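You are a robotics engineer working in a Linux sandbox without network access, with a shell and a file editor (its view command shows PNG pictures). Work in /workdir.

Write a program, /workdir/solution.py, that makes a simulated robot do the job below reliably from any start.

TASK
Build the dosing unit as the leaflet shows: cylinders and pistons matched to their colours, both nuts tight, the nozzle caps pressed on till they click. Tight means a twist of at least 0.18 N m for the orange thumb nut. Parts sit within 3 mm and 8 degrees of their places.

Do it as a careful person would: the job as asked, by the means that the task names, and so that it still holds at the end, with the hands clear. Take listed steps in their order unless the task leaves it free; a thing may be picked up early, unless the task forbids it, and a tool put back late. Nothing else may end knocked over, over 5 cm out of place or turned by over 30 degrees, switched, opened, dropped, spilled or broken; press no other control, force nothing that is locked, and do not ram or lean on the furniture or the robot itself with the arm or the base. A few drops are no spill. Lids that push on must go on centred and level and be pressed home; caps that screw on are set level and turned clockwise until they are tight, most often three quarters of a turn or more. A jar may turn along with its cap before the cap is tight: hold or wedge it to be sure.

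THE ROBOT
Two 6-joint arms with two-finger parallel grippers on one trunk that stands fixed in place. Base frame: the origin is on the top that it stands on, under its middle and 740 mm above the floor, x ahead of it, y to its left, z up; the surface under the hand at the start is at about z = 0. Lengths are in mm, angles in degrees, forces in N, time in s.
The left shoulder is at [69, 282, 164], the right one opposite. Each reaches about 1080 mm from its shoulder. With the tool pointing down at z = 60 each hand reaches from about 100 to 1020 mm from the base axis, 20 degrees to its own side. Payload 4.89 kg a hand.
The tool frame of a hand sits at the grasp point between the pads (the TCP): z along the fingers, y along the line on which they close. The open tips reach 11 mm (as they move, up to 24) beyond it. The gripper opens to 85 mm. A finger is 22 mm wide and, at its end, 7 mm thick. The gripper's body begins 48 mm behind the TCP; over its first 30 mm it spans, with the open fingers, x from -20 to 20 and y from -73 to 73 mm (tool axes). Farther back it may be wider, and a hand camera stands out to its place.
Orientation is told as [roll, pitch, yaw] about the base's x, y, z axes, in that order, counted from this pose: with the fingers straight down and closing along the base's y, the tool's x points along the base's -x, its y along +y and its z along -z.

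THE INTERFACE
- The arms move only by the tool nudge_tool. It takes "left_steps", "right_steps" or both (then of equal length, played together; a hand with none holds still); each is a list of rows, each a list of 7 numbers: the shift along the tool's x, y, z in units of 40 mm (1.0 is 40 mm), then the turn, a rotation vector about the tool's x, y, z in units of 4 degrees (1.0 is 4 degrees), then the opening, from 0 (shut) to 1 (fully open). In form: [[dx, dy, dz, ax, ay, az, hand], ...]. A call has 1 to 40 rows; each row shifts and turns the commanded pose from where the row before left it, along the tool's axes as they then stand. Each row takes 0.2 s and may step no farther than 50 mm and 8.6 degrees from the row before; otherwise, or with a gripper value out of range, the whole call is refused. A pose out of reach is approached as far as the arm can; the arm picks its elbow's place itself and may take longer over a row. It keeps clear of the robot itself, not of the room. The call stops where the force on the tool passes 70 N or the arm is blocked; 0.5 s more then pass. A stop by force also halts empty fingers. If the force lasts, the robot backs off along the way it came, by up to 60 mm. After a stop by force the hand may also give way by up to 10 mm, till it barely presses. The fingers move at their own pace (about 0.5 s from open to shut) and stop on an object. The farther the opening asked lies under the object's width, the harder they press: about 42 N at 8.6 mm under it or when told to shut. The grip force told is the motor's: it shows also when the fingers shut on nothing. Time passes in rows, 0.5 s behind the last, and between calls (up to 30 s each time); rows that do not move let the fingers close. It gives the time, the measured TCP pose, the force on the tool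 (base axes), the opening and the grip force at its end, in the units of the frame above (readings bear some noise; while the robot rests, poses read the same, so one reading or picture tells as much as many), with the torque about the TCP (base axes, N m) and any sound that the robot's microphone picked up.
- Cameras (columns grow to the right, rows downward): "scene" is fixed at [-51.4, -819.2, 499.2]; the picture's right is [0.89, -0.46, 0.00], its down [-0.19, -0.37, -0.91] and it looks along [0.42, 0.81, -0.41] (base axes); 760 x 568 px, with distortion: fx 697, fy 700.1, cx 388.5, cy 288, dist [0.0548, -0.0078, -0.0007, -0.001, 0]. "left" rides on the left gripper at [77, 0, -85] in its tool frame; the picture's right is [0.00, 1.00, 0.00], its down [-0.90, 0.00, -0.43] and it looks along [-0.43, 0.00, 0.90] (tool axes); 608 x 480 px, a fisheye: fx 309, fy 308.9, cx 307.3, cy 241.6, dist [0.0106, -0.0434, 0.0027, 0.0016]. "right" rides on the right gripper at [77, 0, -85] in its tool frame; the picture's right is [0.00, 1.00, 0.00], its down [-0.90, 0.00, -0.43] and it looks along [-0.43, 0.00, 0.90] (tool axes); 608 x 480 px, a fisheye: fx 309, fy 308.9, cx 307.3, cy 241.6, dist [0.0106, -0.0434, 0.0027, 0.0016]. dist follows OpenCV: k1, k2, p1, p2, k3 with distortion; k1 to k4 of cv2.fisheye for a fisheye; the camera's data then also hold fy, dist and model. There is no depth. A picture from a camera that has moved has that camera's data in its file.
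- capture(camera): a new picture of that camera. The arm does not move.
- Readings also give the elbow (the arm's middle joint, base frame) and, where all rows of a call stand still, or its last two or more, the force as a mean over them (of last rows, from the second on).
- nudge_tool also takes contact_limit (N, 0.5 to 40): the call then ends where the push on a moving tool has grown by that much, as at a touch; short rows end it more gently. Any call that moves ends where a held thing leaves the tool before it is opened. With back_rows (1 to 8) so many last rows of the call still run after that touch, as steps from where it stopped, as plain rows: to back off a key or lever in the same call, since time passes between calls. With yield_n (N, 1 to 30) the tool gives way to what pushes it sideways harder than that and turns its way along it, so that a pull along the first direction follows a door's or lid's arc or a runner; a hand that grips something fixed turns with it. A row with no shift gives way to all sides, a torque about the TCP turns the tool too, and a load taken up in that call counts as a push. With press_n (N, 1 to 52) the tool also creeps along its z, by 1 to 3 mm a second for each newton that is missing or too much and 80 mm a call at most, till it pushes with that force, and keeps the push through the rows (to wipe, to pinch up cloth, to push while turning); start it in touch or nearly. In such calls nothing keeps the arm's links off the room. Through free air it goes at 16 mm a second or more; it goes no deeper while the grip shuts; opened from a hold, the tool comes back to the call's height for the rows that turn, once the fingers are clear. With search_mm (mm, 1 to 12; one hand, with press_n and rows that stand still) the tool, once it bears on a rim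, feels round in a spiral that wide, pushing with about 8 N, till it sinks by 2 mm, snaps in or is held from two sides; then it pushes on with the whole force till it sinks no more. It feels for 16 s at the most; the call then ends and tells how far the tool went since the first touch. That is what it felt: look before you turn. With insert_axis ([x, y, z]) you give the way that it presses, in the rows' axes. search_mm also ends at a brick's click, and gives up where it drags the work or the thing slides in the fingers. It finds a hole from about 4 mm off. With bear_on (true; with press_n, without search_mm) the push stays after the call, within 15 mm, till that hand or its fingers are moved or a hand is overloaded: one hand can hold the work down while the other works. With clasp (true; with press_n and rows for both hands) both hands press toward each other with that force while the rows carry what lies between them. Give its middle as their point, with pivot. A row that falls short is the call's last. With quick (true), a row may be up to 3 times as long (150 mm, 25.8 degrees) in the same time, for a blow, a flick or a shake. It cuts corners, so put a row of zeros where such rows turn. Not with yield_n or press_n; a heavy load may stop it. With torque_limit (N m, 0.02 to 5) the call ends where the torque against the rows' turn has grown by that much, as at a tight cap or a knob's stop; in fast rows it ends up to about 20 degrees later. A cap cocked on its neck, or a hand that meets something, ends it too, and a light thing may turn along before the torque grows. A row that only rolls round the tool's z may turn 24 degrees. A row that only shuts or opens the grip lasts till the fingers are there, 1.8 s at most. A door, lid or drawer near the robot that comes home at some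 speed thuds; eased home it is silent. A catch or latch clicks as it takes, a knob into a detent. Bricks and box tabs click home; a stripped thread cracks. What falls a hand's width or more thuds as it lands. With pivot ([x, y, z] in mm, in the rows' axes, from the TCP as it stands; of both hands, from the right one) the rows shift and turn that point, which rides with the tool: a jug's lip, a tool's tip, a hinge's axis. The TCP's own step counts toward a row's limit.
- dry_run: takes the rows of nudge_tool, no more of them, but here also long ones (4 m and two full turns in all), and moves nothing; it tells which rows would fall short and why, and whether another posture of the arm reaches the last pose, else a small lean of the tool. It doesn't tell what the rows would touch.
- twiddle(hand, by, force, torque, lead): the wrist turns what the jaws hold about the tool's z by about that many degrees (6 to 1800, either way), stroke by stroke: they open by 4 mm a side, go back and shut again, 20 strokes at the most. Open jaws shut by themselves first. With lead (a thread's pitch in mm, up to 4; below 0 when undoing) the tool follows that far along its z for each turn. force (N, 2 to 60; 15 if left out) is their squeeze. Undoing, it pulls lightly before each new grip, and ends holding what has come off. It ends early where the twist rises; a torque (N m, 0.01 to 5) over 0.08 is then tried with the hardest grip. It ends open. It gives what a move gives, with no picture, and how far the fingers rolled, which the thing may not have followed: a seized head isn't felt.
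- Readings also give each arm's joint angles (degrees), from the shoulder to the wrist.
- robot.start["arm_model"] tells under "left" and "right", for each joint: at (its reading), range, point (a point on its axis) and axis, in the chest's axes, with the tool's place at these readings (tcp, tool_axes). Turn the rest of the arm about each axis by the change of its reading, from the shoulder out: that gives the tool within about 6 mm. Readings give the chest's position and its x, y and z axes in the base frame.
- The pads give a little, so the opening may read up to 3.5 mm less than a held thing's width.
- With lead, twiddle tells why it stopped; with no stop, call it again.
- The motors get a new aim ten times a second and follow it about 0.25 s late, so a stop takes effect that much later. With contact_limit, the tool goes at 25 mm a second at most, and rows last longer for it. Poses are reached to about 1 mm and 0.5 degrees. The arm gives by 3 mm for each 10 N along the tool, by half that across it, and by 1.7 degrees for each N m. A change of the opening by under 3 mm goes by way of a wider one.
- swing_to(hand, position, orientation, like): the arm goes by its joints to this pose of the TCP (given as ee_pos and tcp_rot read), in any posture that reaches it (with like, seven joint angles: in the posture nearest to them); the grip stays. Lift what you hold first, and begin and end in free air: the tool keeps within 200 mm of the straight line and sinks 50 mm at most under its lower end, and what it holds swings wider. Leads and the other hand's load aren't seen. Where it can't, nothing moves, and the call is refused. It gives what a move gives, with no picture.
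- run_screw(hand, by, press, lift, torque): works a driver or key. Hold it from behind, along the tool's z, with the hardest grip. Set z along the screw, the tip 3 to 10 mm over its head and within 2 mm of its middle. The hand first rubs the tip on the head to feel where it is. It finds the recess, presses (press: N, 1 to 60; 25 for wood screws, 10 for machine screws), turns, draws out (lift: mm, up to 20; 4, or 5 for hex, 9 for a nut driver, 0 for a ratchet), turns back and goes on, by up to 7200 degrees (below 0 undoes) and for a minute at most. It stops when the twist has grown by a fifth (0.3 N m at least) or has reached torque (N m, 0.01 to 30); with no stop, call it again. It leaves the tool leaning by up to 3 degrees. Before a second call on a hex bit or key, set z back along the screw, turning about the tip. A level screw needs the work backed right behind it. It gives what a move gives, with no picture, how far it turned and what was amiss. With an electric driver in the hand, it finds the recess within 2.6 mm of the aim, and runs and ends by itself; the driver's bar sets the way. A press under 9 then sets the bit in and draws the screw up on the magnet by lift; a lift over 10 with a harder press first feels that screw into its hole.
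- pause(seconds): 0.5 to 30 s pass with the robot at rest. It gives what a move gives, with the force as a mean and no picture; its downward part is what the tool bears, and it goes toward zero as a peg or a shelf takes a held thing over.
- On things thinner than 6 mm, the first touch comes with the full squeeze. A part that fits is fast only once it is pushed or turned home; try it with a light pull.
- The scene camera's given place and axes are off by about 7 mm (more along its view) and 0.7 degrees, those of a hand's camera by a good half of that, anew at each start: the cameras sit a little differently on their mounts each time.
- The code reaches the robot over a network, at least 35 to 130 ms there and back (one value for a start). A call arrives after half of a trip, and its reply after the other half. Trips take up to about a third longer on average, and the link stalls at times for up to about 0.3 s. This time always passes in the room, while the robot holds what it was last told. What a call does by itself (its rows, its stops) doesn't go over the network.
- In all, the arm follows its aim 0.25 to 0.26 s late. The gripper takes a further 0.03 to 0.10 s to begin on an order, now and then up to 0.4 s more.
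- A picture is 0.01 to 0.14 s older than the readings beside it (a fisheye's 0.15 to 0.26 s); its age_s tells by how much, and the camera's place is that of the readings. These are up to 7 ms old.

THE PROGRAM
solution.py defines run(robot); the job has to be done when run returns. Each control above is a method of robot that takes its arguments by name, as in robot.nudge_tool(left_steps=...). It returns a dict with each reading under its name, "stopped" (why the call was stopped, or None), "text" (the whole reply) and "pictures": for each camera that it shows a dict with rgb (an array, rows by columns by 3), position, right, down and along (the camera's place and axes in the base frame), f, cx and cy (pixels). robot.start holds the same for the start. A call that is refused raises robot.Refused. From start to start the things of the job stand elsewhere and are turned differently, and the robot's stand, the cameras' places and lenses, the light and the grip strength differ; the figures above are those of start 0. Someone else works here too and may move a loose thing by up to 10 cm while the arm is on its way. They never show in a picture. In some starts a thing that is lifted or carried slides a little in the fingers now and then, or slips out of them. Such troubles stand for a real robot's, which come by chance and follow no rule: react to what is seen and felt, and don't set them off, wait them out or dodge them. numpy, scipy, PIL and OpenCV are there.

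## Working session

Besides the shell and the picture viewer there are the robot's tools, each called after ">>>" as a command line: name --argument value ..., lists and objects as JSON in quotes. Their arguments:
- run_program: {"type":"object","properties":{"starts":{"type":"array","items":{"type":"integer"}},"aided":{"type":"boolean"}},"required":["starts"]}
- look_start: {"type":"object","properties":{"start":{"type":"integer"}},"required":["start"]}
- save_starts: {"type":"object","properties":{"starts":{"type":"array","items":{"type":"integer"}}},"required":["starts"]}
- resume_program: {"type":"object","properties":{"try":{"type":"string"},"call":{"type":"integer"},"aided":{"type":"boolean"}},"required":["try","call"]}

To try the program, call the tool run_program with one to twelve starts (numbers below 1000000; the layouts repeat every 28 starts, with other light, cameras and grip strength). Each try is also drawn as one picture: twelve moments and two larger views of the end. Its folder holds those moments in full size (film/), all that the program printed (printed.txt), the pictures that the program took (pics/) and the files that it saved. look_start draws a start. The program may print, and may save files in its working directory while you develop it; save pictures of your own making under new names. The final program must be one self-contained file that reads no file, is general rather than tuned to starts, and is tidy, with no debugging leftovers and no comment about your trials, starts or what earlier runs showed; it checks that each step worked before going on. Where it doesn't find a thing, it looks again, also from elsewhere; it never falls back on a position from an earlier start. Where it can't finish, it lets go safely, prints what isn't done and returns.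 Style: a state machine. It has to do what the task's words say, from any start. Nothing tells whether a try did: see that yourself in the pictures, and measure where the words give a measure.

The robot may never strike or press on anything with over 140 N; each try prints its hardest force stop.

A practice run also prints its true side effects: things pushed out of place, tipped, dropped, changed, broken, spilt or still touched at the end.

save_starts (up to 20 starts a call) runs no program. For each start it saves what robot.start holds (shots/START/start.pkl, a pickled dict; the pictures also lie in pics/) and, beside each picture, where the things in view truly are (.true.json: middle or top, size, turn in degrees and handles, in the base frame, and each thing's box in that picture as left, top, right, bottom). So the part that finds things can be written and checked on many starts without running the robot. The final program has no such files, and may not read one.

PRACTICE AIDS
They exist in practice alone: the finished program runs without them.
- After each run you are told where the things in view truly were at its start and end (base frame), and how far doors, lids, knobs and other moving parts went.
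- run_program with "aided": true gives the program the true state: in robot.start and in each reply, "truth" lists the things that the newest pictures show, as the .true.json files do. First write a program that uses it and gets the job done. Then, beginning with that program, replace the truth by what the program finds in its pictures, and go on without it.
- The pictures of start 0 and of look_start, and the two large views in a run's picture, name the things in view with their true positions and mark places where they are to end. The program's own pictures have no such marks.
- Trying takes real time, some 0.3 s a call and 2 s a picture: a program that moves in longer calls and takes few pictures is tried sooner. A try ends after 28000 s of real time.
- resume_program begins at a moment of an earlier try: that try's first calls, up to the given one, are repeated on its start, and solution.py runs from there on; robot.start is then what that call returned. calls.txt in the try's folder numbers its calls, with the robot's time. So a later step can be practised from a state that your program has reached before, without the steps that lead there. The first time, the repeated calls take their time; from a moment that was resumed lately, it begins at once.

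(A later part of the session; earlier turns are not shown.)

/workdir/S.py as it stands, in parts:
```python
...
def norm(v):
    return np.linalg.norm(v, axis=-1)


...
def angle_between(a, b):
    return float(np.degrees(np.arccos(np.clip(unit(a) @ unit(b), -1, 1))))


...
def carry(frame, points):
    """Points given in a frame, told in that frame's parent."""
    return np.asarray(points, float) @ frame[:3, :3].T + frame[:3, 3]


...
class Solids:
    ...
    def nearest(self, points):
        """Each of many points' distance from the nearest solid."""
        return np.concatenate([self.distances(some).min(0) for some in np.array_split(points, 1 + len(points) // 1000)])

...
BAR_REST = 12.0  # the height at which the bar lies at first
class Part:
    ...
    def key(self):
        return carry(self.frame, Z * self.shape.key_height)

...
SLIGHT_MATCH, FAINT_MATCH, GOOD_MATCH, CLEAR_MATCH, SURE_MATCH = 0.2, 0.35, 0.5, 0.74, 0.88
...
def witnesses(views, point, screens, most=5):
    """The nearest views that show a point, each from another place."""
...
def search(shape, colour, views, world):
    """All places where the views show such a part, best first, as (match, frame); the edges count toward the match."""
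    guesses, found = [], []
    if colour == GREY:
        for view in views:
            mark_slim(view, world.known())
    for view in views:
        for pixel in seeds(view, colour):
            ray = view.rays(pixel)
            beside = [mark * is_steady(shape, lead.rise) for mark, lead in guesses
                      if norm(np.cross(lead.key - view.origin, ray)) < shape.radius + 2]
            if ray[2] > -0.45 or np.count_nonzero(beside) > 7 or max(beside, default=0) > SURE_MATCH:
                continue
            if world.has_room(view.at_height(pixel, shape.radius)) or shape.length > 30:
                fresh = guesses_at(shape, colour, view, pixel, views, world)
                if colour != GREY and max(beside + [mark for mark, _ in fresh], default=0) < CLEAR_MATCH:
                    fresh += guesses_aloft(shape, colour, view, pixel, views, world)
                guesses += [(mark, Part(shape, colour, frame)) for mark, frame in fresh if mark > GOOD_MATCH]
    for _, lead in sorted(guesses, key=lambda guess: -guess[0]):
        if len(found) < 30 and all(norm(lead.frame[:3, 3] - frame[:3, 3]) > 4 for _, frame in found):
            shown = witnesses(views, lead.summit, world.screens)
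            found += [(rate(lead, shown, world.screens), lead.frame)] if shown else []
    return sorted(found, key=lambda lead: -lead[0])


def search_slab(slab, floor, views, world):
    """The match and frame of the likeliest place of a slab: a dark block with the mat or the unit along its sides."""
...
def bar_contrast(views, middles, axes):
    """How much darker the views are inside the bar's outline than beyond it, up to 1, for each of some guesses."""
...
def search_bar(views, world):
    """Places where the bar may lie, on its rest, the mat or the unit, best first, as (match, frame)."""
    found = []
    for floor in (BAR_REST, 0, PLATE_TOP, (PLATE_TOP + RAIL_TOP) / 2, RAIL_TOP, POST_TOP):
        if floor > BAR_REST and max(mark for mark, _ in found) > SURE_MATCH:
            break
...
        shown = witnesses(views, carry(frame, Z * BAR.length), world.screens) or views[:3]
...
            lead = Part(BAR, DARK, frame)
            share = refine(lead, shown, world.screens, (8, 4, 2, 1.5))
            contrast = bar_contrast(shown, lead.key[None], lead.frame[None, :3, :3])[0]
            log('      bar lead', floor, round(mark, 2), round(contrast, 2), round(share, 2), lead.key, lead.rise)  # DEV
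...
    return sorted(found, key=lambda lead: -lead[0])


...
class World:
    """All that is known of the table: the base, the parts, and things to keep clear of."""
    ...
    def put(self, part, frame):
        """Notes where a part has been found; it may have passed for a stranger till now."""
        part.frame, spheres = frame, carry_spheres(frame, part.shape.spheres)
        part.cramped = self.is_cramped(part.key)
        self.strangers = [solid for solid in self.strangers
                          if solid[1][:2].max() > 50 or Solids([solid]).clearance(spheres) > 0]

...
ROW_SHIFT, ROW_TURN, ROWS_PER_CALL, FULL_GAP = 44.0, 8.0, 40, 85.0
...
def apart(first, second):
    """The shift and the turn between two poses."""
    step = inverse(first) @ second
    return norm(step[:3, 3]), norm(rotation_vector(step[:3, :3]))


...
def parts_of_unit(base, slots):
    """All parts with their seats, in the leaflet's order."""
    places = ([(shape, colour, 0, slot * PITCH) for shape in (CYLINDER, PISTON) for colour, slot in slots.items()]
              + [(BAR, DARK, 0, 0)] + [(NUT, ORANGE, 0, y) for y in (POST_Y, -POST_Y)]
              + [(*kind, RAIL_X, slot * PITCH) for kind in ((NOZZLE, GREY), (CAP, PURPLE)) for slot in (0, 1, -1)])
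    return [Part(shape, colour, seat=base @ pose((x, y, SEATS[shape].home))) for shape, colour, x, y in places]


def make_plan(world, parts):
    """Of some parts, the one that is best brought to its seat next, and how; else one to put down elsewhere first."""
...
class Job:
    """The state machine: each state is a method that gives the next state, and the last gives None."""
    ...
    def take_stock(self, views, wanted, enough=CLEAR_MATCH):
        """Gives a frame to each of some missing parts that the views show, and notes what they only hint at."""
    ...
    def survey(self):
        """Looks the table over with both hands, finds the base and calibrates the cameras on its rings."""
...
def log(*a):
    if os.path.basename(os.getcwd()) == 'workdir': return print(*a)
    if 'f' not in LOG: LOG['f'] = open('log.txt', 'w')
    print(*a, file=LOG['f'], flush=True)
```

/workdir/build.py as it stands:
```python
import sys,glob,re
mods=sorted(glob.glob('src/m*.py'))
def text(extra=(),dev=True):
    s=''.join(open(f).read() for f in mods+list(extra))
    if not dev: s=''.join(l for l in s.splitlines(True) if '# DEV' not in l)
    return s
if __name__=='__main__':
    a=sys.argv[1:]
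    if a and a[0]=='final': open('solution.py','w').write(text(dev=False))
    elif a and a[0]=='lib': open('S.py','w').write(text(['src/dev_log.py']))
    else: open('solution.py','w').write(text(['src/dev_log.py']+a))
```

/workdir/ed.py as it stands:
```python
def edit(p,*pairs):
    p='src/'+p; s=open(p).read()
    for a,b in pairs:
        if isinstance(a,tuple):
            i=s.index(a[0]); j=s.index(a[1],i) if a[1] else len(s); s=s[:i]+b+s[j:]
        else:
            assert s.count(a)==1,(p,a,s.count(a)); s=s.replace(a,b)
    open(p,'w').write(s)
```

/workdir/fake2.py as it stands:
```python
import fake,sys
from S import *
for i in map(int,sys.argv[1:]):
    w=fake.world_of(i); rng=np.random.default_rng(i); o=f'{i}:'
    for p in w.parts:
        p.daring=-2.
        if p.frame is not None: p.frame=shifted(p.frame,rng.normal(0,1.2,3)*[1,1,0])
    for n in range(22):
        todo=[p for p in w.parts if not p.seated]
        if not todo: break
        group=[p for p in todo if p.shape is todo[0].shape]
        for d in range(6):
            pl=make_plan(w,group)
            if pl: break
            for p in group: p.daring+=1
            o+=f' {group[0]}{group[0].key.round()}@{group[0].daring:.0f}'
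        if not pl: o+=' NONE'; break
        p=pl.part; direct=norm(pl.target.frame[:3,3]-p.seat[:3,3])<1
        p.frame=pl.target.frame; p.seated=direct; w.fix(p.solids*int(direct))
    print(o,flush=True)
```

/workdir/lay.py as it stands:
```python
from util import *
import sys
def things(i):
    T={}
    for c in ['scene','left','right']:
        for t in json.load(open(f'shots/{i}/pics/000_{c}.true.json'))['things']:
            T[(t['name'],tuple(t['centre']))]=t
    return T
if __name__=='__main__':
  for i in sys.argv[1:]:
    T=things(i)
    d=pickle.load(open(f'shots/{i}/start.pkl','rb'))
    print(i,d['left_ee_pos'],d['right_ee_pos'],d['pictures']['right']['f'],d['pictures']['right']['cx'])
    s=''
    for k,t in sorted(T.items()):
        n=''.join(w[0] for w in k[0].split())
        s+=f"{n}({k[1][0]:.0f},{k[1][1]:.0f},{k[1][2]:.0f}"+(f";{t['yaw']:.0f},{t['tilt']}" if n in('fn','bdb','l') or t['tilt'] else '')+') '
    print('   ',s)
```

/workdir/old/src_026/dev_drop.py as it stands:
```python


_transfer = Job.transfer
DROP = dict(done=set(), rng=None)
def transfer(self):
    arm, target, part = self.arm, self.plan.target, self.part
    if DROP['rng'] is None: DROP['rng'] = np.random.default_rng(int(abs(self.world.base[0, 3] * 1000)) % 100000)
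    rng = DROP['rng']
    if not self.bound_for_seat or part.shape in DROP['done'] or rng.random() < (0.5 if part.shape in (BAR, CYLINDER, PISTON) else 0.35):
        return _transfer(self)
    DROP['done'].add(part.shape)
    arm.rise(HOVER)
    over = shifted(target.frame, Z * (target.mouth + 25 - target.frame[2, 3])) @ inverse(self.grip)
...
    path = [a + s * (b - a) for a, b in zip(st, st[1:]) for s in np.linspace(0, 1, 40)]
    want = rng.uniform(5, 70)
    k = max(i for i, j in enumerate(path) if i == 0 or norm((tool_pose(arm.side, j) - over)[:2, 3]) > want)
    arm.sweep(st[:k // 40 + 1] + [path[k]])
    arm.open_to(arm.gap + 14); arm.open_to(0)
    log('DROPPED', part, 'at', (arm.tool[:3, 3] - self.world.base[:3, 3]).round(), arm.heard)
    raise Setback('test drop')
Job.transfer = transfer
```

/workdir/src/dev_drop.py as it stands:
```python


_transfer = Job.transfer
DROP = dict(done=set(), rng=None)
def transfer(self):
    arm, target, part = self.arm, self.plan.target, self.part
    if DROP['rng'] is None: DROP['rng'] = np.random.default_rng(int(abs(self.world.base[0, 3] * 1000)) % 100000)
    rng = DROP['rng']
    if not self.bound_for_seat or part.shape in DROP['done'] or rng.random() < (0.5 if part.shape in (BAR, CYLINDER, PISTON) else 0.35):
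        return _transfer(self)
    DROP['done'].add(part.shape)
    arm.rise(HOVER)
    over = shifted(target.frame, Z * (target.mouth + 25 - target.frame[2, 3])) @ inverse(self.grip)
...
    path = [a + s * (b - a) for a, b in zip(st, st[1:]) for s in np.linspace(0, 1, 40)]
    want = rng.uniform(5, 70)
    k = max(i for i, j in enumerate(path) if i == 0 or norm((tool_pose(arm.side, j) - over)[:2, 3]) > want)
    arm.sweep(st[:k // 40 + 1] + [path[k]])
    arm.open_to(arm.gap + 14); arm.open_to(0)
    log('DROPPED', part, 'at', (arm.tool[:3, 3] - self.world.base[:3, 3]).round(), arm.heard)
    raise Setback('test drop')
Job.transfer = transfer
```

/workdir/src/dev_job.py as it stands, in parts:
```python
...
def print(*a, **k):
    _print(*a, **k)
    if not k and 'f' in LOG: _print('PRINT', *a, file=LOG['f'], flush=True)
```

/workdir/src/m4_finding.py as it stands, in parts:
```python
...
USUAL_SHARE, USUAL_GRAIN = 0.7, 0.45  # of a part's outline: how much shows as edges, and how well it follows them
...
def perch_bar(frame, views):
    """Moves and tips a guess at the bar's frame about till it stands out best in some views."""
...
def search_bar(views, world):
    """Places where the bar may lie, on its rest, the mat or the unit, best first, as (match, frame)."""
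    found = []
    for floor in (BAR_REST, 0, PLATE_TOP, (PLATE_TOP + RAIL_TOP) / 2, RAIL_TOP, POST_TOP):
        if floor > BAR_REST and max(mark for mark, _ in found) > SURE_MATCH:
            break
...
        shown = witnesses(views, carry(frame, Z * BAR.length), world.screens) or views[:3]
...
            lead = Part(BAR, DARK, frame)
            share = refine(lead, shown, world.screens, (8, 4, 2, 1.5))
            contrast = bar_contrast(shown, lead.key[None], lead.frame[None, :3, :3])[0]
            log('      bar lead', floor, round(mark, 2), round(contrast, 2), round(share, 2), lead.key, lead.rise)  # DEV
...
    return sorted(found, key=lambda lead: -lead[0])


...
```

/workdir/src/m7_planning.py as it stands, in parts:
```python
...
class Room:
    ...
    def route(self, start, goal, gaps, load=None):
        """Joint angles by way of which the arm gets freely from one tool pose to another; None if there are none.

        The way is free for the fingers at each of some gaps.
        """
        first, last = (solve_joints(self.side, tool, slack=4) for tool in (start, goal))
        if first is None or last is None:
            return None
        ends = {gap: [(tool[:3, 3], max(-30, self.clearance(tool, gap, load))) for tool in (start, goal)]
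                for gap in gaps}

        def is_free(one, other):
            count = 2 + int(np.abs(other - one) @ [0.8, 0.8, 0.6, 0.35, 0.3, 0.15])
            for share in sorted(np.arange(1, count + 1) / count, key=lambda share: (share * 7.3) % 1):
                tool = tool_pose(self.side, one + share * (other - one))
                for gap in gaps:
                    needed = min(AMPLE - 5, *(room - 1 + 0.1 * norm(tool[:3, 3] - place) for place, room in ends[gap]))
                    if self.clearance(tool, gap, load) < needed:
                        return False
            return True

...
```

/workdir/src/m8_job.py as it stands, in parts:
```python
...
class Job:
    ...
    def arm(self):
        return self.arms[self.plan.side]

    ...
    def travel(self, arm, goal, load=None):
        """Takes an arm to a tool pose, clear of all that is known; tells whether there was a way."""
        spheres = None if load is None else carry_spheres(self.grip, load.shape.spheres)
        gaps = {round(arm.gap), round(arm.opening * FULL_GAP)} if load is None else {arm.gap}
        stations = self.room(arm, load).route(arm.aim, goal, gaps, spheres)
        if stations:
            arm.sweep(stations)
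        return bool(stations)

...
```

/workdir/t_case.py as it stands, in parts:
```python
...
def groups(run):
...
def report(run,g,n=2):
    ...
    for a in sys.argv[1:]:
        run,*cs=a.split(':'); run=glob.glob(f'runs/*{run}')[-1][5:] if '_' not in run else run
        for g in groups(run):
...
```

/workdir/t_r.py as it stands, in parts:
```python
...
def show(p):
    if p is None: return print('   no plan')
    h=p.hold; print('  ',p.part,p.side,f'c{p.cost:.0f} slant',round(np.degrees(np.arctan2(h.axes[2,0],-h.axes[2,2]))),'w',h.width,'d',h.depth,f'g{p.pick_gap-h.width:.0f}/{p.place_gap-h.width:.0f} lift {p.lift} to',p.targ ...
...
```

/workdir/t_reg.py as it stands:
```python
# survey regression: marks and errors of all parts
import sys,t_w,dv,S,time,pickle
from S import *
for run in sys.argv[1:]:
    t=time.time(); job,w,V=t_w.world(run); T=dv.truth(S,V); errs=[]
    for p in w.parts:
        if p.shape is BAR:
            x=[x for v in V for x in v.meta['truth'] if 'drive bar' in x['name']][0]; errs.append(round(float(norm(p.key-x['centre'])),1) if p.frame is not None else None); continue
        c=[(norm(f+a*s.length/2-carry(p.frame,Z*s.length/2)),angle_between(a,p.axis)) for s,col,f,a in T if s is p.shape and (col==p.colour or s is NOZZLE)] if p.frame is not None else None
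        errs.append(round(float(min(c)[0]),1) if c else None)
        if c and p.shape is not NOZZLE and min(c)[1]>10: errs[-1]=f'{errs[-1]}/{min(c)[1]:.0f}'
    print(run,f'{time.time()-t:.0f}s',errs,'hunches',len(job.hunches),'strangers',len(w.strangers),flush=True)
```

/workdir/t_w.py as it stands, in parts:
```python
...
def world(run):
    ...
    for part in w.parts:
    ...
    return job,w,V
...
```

```bash
cd /workdir; python3 - <<'E'
from ed import edit
edit('m4_finding.py',("""        for frame in [frame] + [perch_bar(frame, shown)] * (len(views) > 1):
""","""        for bias, frame in [(0, frame)] + [(-0.08, perch_bar(frame, shown))] * (len(shown) > 1):
"""),("found.append((contrast + share - USUAL_SHARE, lead.frame))","found.append((contrast + bias + share - USUAL_SHARE, lead.frame))"))
E
python3 build.py lib; (timeout 550 python3 t_reg.py 025_start3080 025_start3081 025_start3082 025_start3083 025_start3084 > /tmp/r1.txt 2>&1 &) ; timeout 550 python3 t_reg.py 025_start3086 025_start3087 025_start3088 025_start3091 025_start3103; sleep 15; cat /tmp/r1.txt; grep -h 'survey took' runs/025*/log.txt | tr -d '\n'
```

```text
025_start3086 117s [0.4, 0.4, 0.4, 0.9, 1.0, 0.9, None, 0.2, 0.4, 0.3, 0.3, 0.7, 0.5, 0.4, 0.3] hunches 1 strangers 13
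025_start3087 115s [0.4, 0.4, 0.3, 1.0, 1.2, 1.0, None, 0.4, 0.4, 0.1, 0.4, 0.6, 0.9, 0.7, 1.0] hunches 1 strangers 14
025_start3088 135s [0.3, 0.4, 0.3, 0.9, 1.1, 1.3, None, 0.6, 0.6, 0.4, 0.9, 0.3, 1.1, 0.6, 0.4] hunches 1 strangers 15
025_start3091 134s [0.4, 0.2, 0.2, 0.9, 0.9, 1.0, None, 0.7, 0.4, 0.9, 0.6, 0.7, 0.3, 0.1, 1.3] hunches 1 strangers 15
025_start3080 108s [0.4, 0.5, 0.5, 0.9, 1.0, 0.9, None, 0.6, 0.7, 0.7, 0.3, 0.5, 0.2, 1.3, 0.4] hunches 1 strangers 16
025_start3081 121s [0.5, 0.3, 0.6, 0.9, 1.1, 1.3, None, 0.7, 0.6, 0.5, 0.3, 0.6, 0.4, 0.3, 0.6] hunches 1 strangers 14
025_start3082 118s [0.3, 0.3, 0.3, 1.0, 1.0, 1.1, None, 0.6, 0.4, 0.3, 0.6, 0.3, 1.0, 1.4, 0.8] hunches 1 strangers 13
025_start3083 121s [0.5, 0.4, 0.3, 0.9, 1.0, 0.9, None, 0.2, 0.2, 0.2, 0.6, 0.2, 0.5, 1.3, 0.4] hunches 1 strangers 21
   (survey took 89s cpu)   (survey took 90s cpu)   (survey took 83s cpu)   (survey took 92s cpu)   (survey took 86s cpu)   (survey took 91s cpu)   (survey took 80s cpu)   (survey took 92s cpu)   (survey took 90s cpu)   (survey took 89s cpu)
```

```bash
cd /workdir; cat > /tmp/a.py <<'E'
import dv,S,time,cProfile,pstats
from S import *
for run in ('025_start3080','025_start3083'):
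    V,U=dv.survey(S,run); w=World(U['right'][0],V); w.parts=parts_of_unit(*U['right'])
    t=time.time(); L=search_bar(V,w); print(time.time()-t,[x for v in V for x in v.meta['truth'] if 'drive bar' in x['name']][0]['centre'])
    f=L[0][1]; shown=witnesses(V,carry(f,Z*8),w.screens); print([round(float(bar_contrast([v],carry(f,Z*4)[None],f[None,:3,:3])[0]),2) for v in shown])
S.log=lambda *a:None
job=Job.__new__(Job); job.hunches=[]; job.examined=[]; job.world=w
cProfile.run('job.take_stock(V,w.parts)','/tmp/p'); pstats.Stats('/tmp/p').sort_stats('cumtime').print_stats(16)
E
timeout 500 python3 - < /tmp/a.py | cut -c1-130 | grep -v '^$'
```

```text
      bar lead 12.0 0.88 0.49 0.94 [260.7  -53.27  16.11] 89.8
      bar lead 12.0 0.88 0.49 0.93 [260.68 -53.26  16.06] 89.4
      bar lead 0 0.85 0.49 0.38 [260.75 -53.1    6.44] 88.7
      bar lead 0 0.85 0.49 0.93 [260.68 -53.26  16.07] 89.4
      bar lead 28.2 0.67 0.08 0.22 [ 368.25 -370.51   27.71] 87.6
      bar lead 28.2 0.67 0.27 0.36 [ 368.34 -391.19    2.58] 87.3
      bar lead 47.1 0.66 0.04 0.25 [ 412.2  -373.22   50.3 ] 88.4
      bar lead 47.1 0.66 0.11 0.3 [ 414.09 -380.39   24.03] 87.3
      bar lead 66.0 0.62 -0.04 0.21 [ 399.37 -364.72   72.  ] 88.9
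      bar lead 66.0 0.62 0.22 0.27 [ 415.84 -382.41   46.62] 54.0
      bar lead 87.0 0.53 0.03 0.21 [ 385.67 -364.3    94.79] 89.6
      bar lead 87.0 0.53 0.15 0.2 [ 390.18 -356.42   93.92] 85.5
7.427157163619995 [261.0, -53.0, 16.0]
[0.66, 0.5, 0.46, 0.38, 0.46]
      bar lead 12.0 0.91 0.31 0.88 [271.12 -83.34  16.25] 89.8
      bar lead 12.0 0.91 0.31 0.87 [271.13 -83.35  16.27] 89.4
      bar lead 0 0.86 0.47 0.36 [276.71 -83.79   5.22] 89.5
      bar lead 0 0.86 0.86 0.57 [286.3  -84.92   7.37] 8.7
      bar lead 28.2 0.69 0.05 0.21 [ 368.72 -419.87   29.31] 89.0
      bar lead 28.2 0.69 0.26 0.41 [ 367.64 -440.94    4.61] 89.2
      bar lead 47.1 0.66 0.0 0.26 [ 413.76 -425.72   47.82] 89.3
      bar lead 47.1 0.66 0.06 0.25 [ 417.37 -418.57   23.26] 78.5
      bar lead 66.0 0.61 0.02 0.24 [ 403.35 -423.32   68.86] 89.4
      bar lead 66.0 0.61 0.16 0.23 [ 411.94 -412.69   52.7 ] 79.0
      bar lead 87.0 0.51 0.01 0.22 [ 393.09 -419.09   92.53] 89.7
      bar lead 87.0 0.51 0.11 0.25 [ 388.01 -408.96  105.41] 77.3
7.358257293701172 [271.0, -83.0, 16.0]
[0.89, 0.3, 0.84, 0.69, 0.97]
Wed Dec 23 08:53:27 2026    /tmp/p
         72395968 function calls (72373576 primitive calls) in 118.391 seconds
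   Ordered by: cumulative time
   List reduced from 424 to 16 due to restriction <16>
   ncalls  tottime  percall  cumtime  percall filename:lineno(function)
        1    0.000    0.000  118.391  118.391 {built-in method builtins.exec}
        1    0.000    0.000  118.391  118.391 <string>:1(<module>)
        1    0.001    0.001  118.391  118.391 /workdir/S.py:1910(take_stock)
        9    0.099    0.011  110.371   12.263 /workdir/S.py:940(search)
     1138    0.374    0.000   67.370    0.059 /workdir/S.py:884(guesses_at)
    50868    7.935    0.000   52.304    0.001 /workdir/S.py:777(match)
    11181    0.173    0.000   48.228    0.004 /workdir/S.py:825(joint_match)
     1991    0.253    0.000   38.807    0.019 /workdir/S.py:866(improve)
    96138    6.842    0.000   27.639    0.000 /workdir/S.py:283(labels_at)
   276156   19.888    0.000   27.388    0.000 /workdir/S.py:262(project)
      808    0.097    0.000   24.016    0.030 /workdir/S.py:914(guesses_aloft)
     2852    0.179    0.000   17.825    0.006 /workdir/S.py:813(witnesses)
      104    0.002    0.000   16.845    0.162 /workdir/S.py:1048(refine)
      104    0.046    0.000   16.819    0.162 /workdir/S.py:360(fit_edges)
       92    0.001    0.000   14.875    0.162 /workdir/S.py:1067(rate)
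```

```bash
cd /workdir; python3 - <<'E'
from ed import edit
edit('m4_finding.py',(("            contrast = bar_contrast(shown, lead.key","    return sorted(found, key=lambda lead: -lead[0])\n\n\ndef outline_among"),
"""            log('      bar lead', floor, round(mark, 2), round(share, 2), lead.key, lead.rise)  # DEV
            if world.screens.nearest(lead.key[None])[0] > 0 and lead.key[2] > 0:
                found.append((mark + bias + share - USUAL_SHARE, lead.frame))
"""),("        if floor > BAR_REST and max(mark for mark, _ in found) > SURE_MATCH:","        if any(mark > SURE_MATCH for mark, _ in found):"))
E
sed -n '/^def search_bar/,/^def outline_among/p' src/m4_finding.py; python3 build.py lib; cat > /tmp/a.py <<'E'
import dv,S,time,glob,sys
from S import *
S.log=lambda *a:None
for run in sorted(glob.glob('runs/025*')):
    run=run[5:]
    V,U=dv.survey(S,run); w=World(U['right'][0],V); w.parts=parts_of_unit(*U['right'])
    t=time.time(); L=search_bar(V,w); c=[x for v in V for x in v.meta['truth'] if 'drive bar' in x['name']][0]['centre']
    print(run,round(time.time()-t),[(round(float(m),2),round(float(norm(carry(f,Z*4)-c)),1),round(angle_between(f[:3,2],Z),1)) for m,f in L[:3]],flush=True)
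E
(timeout 500 python3 t_case.py 3094:272:326 3105:258:270 3107:309 > /tmp/r1.txt 2>&1 &); timeout 500 python3 - < /tmp/a.py; cat /tmp/r1.txt
```

```text
def search_bar(views, world):
    """Places where the bar may lie, on its rest, the mat or the unit, best first, as (match, frame)."""
    found = []
    for floor in (BAR_REST, 0, PLATE_TOP, (PLATE_TOP + RAIL_TOP) / 2, RAIL_TOP, POST_TOP):
        if any(mark > SURE_MATCH for mark, _ in found):
            break
        mark, frame = search_slab(BAR, floor, views, world)
        shown = witnesses(views, carry(frame, Z * BAR.length), world.screens) or views[:3]
        for bias, frame in [(0, frame)] + [(-0.08, perch_bar(frame, shown))] * (len(shown) > 1):
            lead = Part(BAR, DARK, frame)
            share = refine(lead, shown, world.screens, (8, 4, 2, 1.5))
            log('      bar lead', floor, round(mark, 2), round(share, 2), lead.key, lead.rise)  # DEV
            if world.screens.nearest(lead.key[None])[0] > 0 and lead.key[2] > 0:
                found.append((mark + bias + share - USUAL_SHARE, lead.frame))
    return sorted(found, key=lambda lead: -lead[0])


def outline_among(shape, others):
025_start3080 2 [(1.12, 0.4, 0.2), (1.04, 0.4, 0.6)]
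025_start3081 2 [(1.05, 0.2, 0.3), (0.97, 0.3, 1.6)]
025_start3082 2 [(1.09, 0.2, 0.1), (1.0, 0.2, 0.4)]
025_start3083 2 [(1.09, 0.4, 0.2), (1.0, 0.5, 0.6)]
025_start3084 2 [(1.1, 0.7, 0.1), (1.03, 0.7, 0.3)]
025_start3086 2 [(1.05, 0.3, 0.2), (0.98, 0.3, 1.1)]
025_start3087 2 [(1.12, 0.2, 0.3), (1.04, 0.2, 1.4)]
025_start3088 2 [(1.1, 0.9, 0.2), (0.6, 2.0, 13.8)]
025_start3091 2 [(1.12, 0.6, 0.3), (1.04, 0.6, 1.8)]
025_start3103 2 [(1.06, 0.8, 0.2), (0.99, 0.8, 0.4)]
3094 272 n3 drive bar 4s | 0.87 [386.  56.  32.] tilt 0 err 0.6/0 | 0.46 [386.  62.  34.] tilt 12 err 6.2/0
3094 322 n10 drive bar 6s | 0.77 [386.  56.  31.] tilt 0 err 0.7/0 | 0.72 [385.  56.  32.] tilt 5 err 0.7/0
3105 254 n10 drive bar 5s | 0.99 [366.  38.  70.] tilt 0 err 0.6/0 | 0.91 [366.  38.  70.] tilt 1 err 0.6/0
3107 305 n3 drive bar 5s | 0.43 [ 344. -106.   30.] tilt 1 err 14.2/123 | 0.41 [345. -99.  36.] tilt 15 err 6.1/123
```

```bash
cd /workdir; rm -f /tmp/w_026_start3099.pkl; cat > t_plan.py <<'E'
from t_case import *
S.log=lambda *a:None
for a in sys.argv[1:]:
    run,c=a.split(':'); run=glob.glob(f'runs/*{run}')[-1][5:]
    g=[g for g in groups(run) if g[0][1]['call']<=int(c)<=g[-1][1]['call']][0]
    w,p,V,L=report(run,g,1); w.put(p,L[0][1])
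    for k in range(3):
        t=time.time(); plan=make_plan(w,[p]); print(f'   cramped {p.cramped} {time.time()-t:.0f}s',end=''); t_r.show(plan)
        if plan is None:
            p.daring+=1.5; continue
        p.frame=plan.target.frame; p.daring=0
        if norm(p.frame[:3,3]-p.seat[:3,3])<1: break
E
(timeout 560 python3 t_plan.py 3099:464 3102:360 3105:258 > /tmp/r1.txt 2>&1 &); timeout 550 python3 t_plan.py 3094:272 3095:217 3097:98 3104:127; sleep 20; cat /tmp/r1.txt
```

```text
3094 272 n3 drive bar 6s | 0.87 [386.  56.  32.] tilt 0 err 0.6/0
   cramped True 3s   drive bar left c29 slant -20 w 26 d 2.5 g8/8 lift 0.0 to [ 255. -235.    0.] [0. 0. 1.]
   cramped True 0s   drive bar right c4 slant 0 w 26 d 7 g14/8 lift 0.0 to [424.84  39.93  87.  ] [0. 0. 1.]
3095 217 n3 red piston 1s | 0.86 [340.  15.  38.] tilt 84 err 1.1/84
   cramped True 26s   no plan
   cramped True 24s   no plan
   cramped True 9s   red piston left c30 slant 90 w 11.8 d 4 g8/8 lift 0.0 to [385.27 245.     5.76] [-0.99  0.    0.11]
3097 98 n3 red cylinder 4s | 0.86 [430. -67.  30.] tilt 127 err 0.8/127
   cramped False 5s   red cylinder right c10 slant 120 w 29.8 d 6 g14/8 lift 0.0 to [300.   194.15  14.9 ] [-0. -1.  0.]
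   cramped False 0s   red cylinder left c15 slant -45 w 29.8 d 10 g14/5 lift 0.0 to [375.03 -55.85  12.  ] [0. 0. 1.]
3104 127 n3 yellow cylinder 2s | 0.89 [472. -38.  15.] tilt 90 err 0.4/90
   cramped False 6s   yellow cylinder right c13 slant 0 w 55.8 d 6 g14/8 lift 0.0 to [504.15 230.    14.9 ] [-1.  0.  0.]
   cramped False 1s   yellow cylinder right c17 slant -45 w 29.8 d 10 g14/5 lift 0.0 to [ 425.   -113.94   12.  ] [0. 0. 1.]
```

```bash
cd /workdir; sleep 60; cat /tmp/r1.txt; pgrep -f t_plan
```

```text
3099 464 n10 nozzle 13s | 0.95 [385. 474.   8.] tilt 90 err 2.4/90
   cramped False 1s   nozzle left c17 slant -45 w 16 d 6.3 g14/8 lift 15.0 to [ 307.08 -106.16   32.  ] [0. 0. 1.]
3102 358 n3 nut 1s | 0.81 [383.  40.   9.] tilt 180 err 2.2/170
   cramped False 8s   nut right c15 slant -125 w 28 d 7.5 g14/8 lift 3.0 to [480.  203.3  13.3] [0. 1. 0.]
   cramped False 0s   nut right c17 slant 55 w 28 d 3 g14/8 lift 0.0 to [345. 140.   0.] [0. 0. 1.]
   cramped False 0s   nut left c3 slant 0 w 28 d 7.5 g14/8 lift 0.0 to [ 425.07 -208.03   95.  ] [0. 0. 1.]
3105 254 n10 drive bar 5s | 0.99 [366.  38.  70.] tilt 0 err 0.6/0
   cramped False 0s   drive bar left c9 slant 20 w 26 d 7 g14/8 lift 0.0 to [425.01  39.94  87.  ] [0. 0. 1.]
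```

```bash
cd /workdir; sed -i 's/rng.random() < (0.5 if part.shape in (BAR, CYLINDER, PISTON) else 0.35)/rng.random() < (0.7 if part.shape is BAR else 0.55 if part.shape in (CYLINDER, PISTON) else 0.35)/; s/rng.uniform(5, 70)/rng.uniform(5, 90)/' src/dev_drop.py; rm -rf old/src_027; cp -r src old/src_027; timeout 500 python3 fake.py 0 5 2>&1 | tail -3; python3 build.py src/dev_job.py src/dev_drop.py
```

```text
    for gap in gaps}
               ^^^^
TypeError: 'float' object is not iterable
```

```bash
cd /workdir; grep -n 'route(' fake.py fake2.py src/*.py | cut -c1-200
```

```text
fake.py:53:        r1=room.route(at[pl.side],hover,pl.pick_gap); r2=room.route(hover,over,pl.hold.width,carry_spheres(grip,p.shape.spheres))
src/dev_drop.py:14:    st = self.room(arm, part).route(arm.aim, over, [arm.gap], carry_spheres(self.grip, part.shape.spheres))
src/m7_planning.py:69:    def route(self, start, goal, gaps, load=None):
src/m8_job.py:104:        stations = self.room(arm, load).route(arm.aim, goal, gaps, spheres)
```

```bash
cd /workdir; sed -i 's/hover,pl.pick_gap); r2=room.route(hover,over,pl.hold.width,/hover,{85,round(pl.pick_gap)}); r2=room.route(hover,over,[pl.hold.width],/' fake.py; (timeout 500 python3 fake.py $(seq 0 13) > /tmp/r1.txt 2>&1 &); timeout 500 python3 fake.py $(seq 14 27) > /tmp/r2.txt 2>&1; sleep 10; cat /tmp/r1.txt /tmp/r2.txt | cut -c1-150 | tail -40; sed -n 40,70p fake.py | cut -c1-220
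```

```text
0:  | nozzle l c4 b105 g14/8 l0 STAGE [463.  57.   8.] | nozzle r c5 b105 g14/8 l0 STAGE [ 503. -211.    8.] | nozzle l c21 bF g14/8 l0 STAGE [529. -2
1:  | nut l c7 b15 g14/8 l0 STAGE [598. 192.  12.] | nozzle r c13 bF g14/8 l0 STAGE [300. -22.   8.] | nozzle r c13 bF g14/8 l0 STAGE [488. -76.   8.]
2:  | nozzle l c17 bF g14/8 l0 STAGE [371.  34.   8.] | nozzle r c3 b-90 g14/8 l0 STAGE [ 457. -281.    8.] | nozzle r c3 b90 g14/8 l0 STAGE [  15. -1
3:  | nozzle r c6 b115 g14/8 l0 STAGE [ 170. -299.    8.]   22s
4:  | nozzle r c13 bF g14/8 l0 STAGE [ 291. -141.    8.]   24s
5:  | nozzle r c17 b55 g14/8 l3 STAGE [456. -83.  39.] | nozzle r c5 b90 g14/8 l0 STAGE [ 469. -317.    8.]   33s
6:  | nozzle r c11 bN g14/8 l0 STAGE [ 527. -163.    8.] | nozzle r c4 b105 g14/8 l0 STAGE [ 235. -270.    8.] | nozzle r c8 b90 g14/8 l0 STAGE [ 336.
7:  | nozzle l c31 b-65 g14/8 l12 | nozzle r c13 bF g14/8 l0 STAGE [ 318. -148.    8.]   25s
8:  | nut l c4 b15 g14/8 l0 STAGE [260. 273.  12.] | nozzle r c8 bN g14/8 l0 STAGE [414. -26.   8.] | nozzle r c4 b90 g14/8 l0 STAGE [ 201. -168.    8
14:    11s
15:  | nozzle l c31 b-65 g14/8 l12   17s
16:  | nozzle r c4 b-105 g14/8 l0 STAGE [ 576. -326.    8.] | nozzle r c8 bN g14/8 l0 STAGE [ 516. -110.    8.]   29s
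17:  | nozzle r c14 bF g14/8 l0 STAGE [ 221. -363.    8.]   22s
18:  | nozzle r c31 b65 g14/8 l12 | nozzle r c5 b105 g14/8 l0 STAGE [ 477. -201.    8.]   23s
19:  | nozzle r c13 bF g14/8 l0 STAGE [ 244. -248.    8.]   21s
20:  | nozzle r c10 b90 g14/8 l0 STAGE [ 334. -261.    8.]   18s
21:  | nozzle r c31 b65 g14/8 l12 | nozzle r c8 bN g14/8 l0 STAGE [ 521. -109.    8.]   23s
22:  | nozzle r c34 b55 g14/8 l15   10s
23:  | nozzle r c34 b55 g14/8 l15 | nozzle r c29 b-90 g14/8 l0 STAGE [ 407. -161.    8.]   30s
24:  | nozzle l c32 b-55 g14/8 l15 | nozzle r c6 b105 g14/8 l0 STAGE [ 480. -175.    8.]   23s
25:  | nozzle r c3 b-90 g14/8 l0 STAGE [305. -81.   8.] | nozzle l c16 bF g14/8 l0 STAGE [325.  11.   8.] | nozzle l c18 bF g14/8 l0 STAGE [358. -86. 
26:  | nozzle r c12 bF g14/8 l0 STAGE [ 314. -126.    8.] | nozzle r c4 b105 g14/8 l0 STAGE [ 277. -327.    8.]   26s
27:  | nozzle r c16 bF g14/8 l0 STAGE [ 192. -423.    8.]   21s
  for i in map(int,sys.argv[1:]):
    w=world_of(i); o=f'{i}: '; t0=time.time(); at={s:tool_pose(s,PARKS[0]) for s in SIDES}; bad=''
    for n in range(20):
        todo=[p for p in w.parts if not p.seated]
        if not todo: break
        group=[p for p in todo if p.shape is todo[0].shape]; best=None
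        best=make_plan(w,group)
        if not best and DRAW: top(w,group[0],i)
        if not best: o+=f' NONE {[(str(p),p.key.round()) for p in group]}'; group[0].frame=group[0].seat; group[0].seated=True; w.fix(group[0].solids); continue
        p,pl=best.part,best; direct=norm(pl.target.frame[:3,3]-p.seat[:3,3])<1
        if pl.cost>(30 if p.shape is NOZZLE else 12) or not direct: o+=f' | {p} {pl.side[0]}{"*" if pl.park[0]<-50 else ""} c{pl.cost:.0f} b{slant(pl.hold)} g{pl.pick_gap-pl.hold.width:.0f}/{pl.place_gap-pl.hold.width:.0
        room=Room(pl.side,w.solids(p),pl.park); f=p.frame@pl.turn; g=grip_pose(f,pl.hold); grip=inverse(g)@f
        hover=shifted(g,Z*HOVER); over=shifted(pl.target.frame@inverse(grip),Z*(pl.target.mouth-pl.target.frame[2,3]+25))
        r1=room.route(at[pl.side],hover,{85,round(pl.pick_gap)}); r2=room.route(hover,over,[pl.hold.width],carry_spheres(grip,p.shape.spheres))
        if r1 is None or r2 is None: o+=f' [route {p} {r1 and len(r1)} {r2 and len(r2)}]'
        at[pl.side]=shifted(over,Z*30); at[SIDES[pl.side]]=tool_pose(SIDES[pl.side],pl.park)
        p.frame=pl.target.frame; p.seated=direct; w.fix(p.solids*int(direct))
    print(o,'  %.0fs'%(time.time()-t0),flush=True)
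```

```bash
cd /workdir; pgrep -f fake.py; wc -l /tmp/r1.txt /tmp/r2.txt; grep -hoE '^[0-9]+:|\[route[^]]*\]|NONE.{0,60}' /tmp/r1.txt /tmp/r2.txt | tr '\n' ' '; grep -c DROPPED solution.py
```

```text
  14 /tmp/r1.txt
  14 /tmp/r2.txt
  28 total
0: 1: 2: 3: 4: 5: 6: 7: 8: 9: 10: [route nozzle None 5] 11: 12: 13: 14: 15: 16: 17: 18: 19: 20: 21: 22: 23: 24: 25: 26: 27: 1
```

```bash
cd /workdir; python3 - <<'E'
from ed import edit
edit('m7_planning.py',("        The way is free for the fingers at each of some gaps.\n","        gaps holds the fingers' gap at the start, and the one that they soon go to, if any.\n"),
("                for gap in gaps:\n","                for gap in gaps if apart(start, tool)[0] < 150 else gaps[-1:]:\n"))
edit('m8_job.py',("        gaps = {round(arm.gap), round(arm.opening * FULL_GAP)} if load is None else {arm.gap}\n","        gaps = [arm.gap, arm.opening * FULL_GAP] if load is None else [arm.gap]\n"))
E
sed -i 's/{85,round(pl.pick_gap)}/[85,pl.pick_gap]/' fake.py; python3 build.py lib; timeout 300 python3 fake.py 10 | fold -w 200
```

```text
10:  | nozzle r c17 bF g14/8 l0 STAGE [324. -23.   8.]   23s
```

```bash
cd /workdir; python3 build.py src/dev_job.py src/dev_drop.py; rm -rf old/src_027; cp -r src old/src_027
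```

```text
(no output)
```

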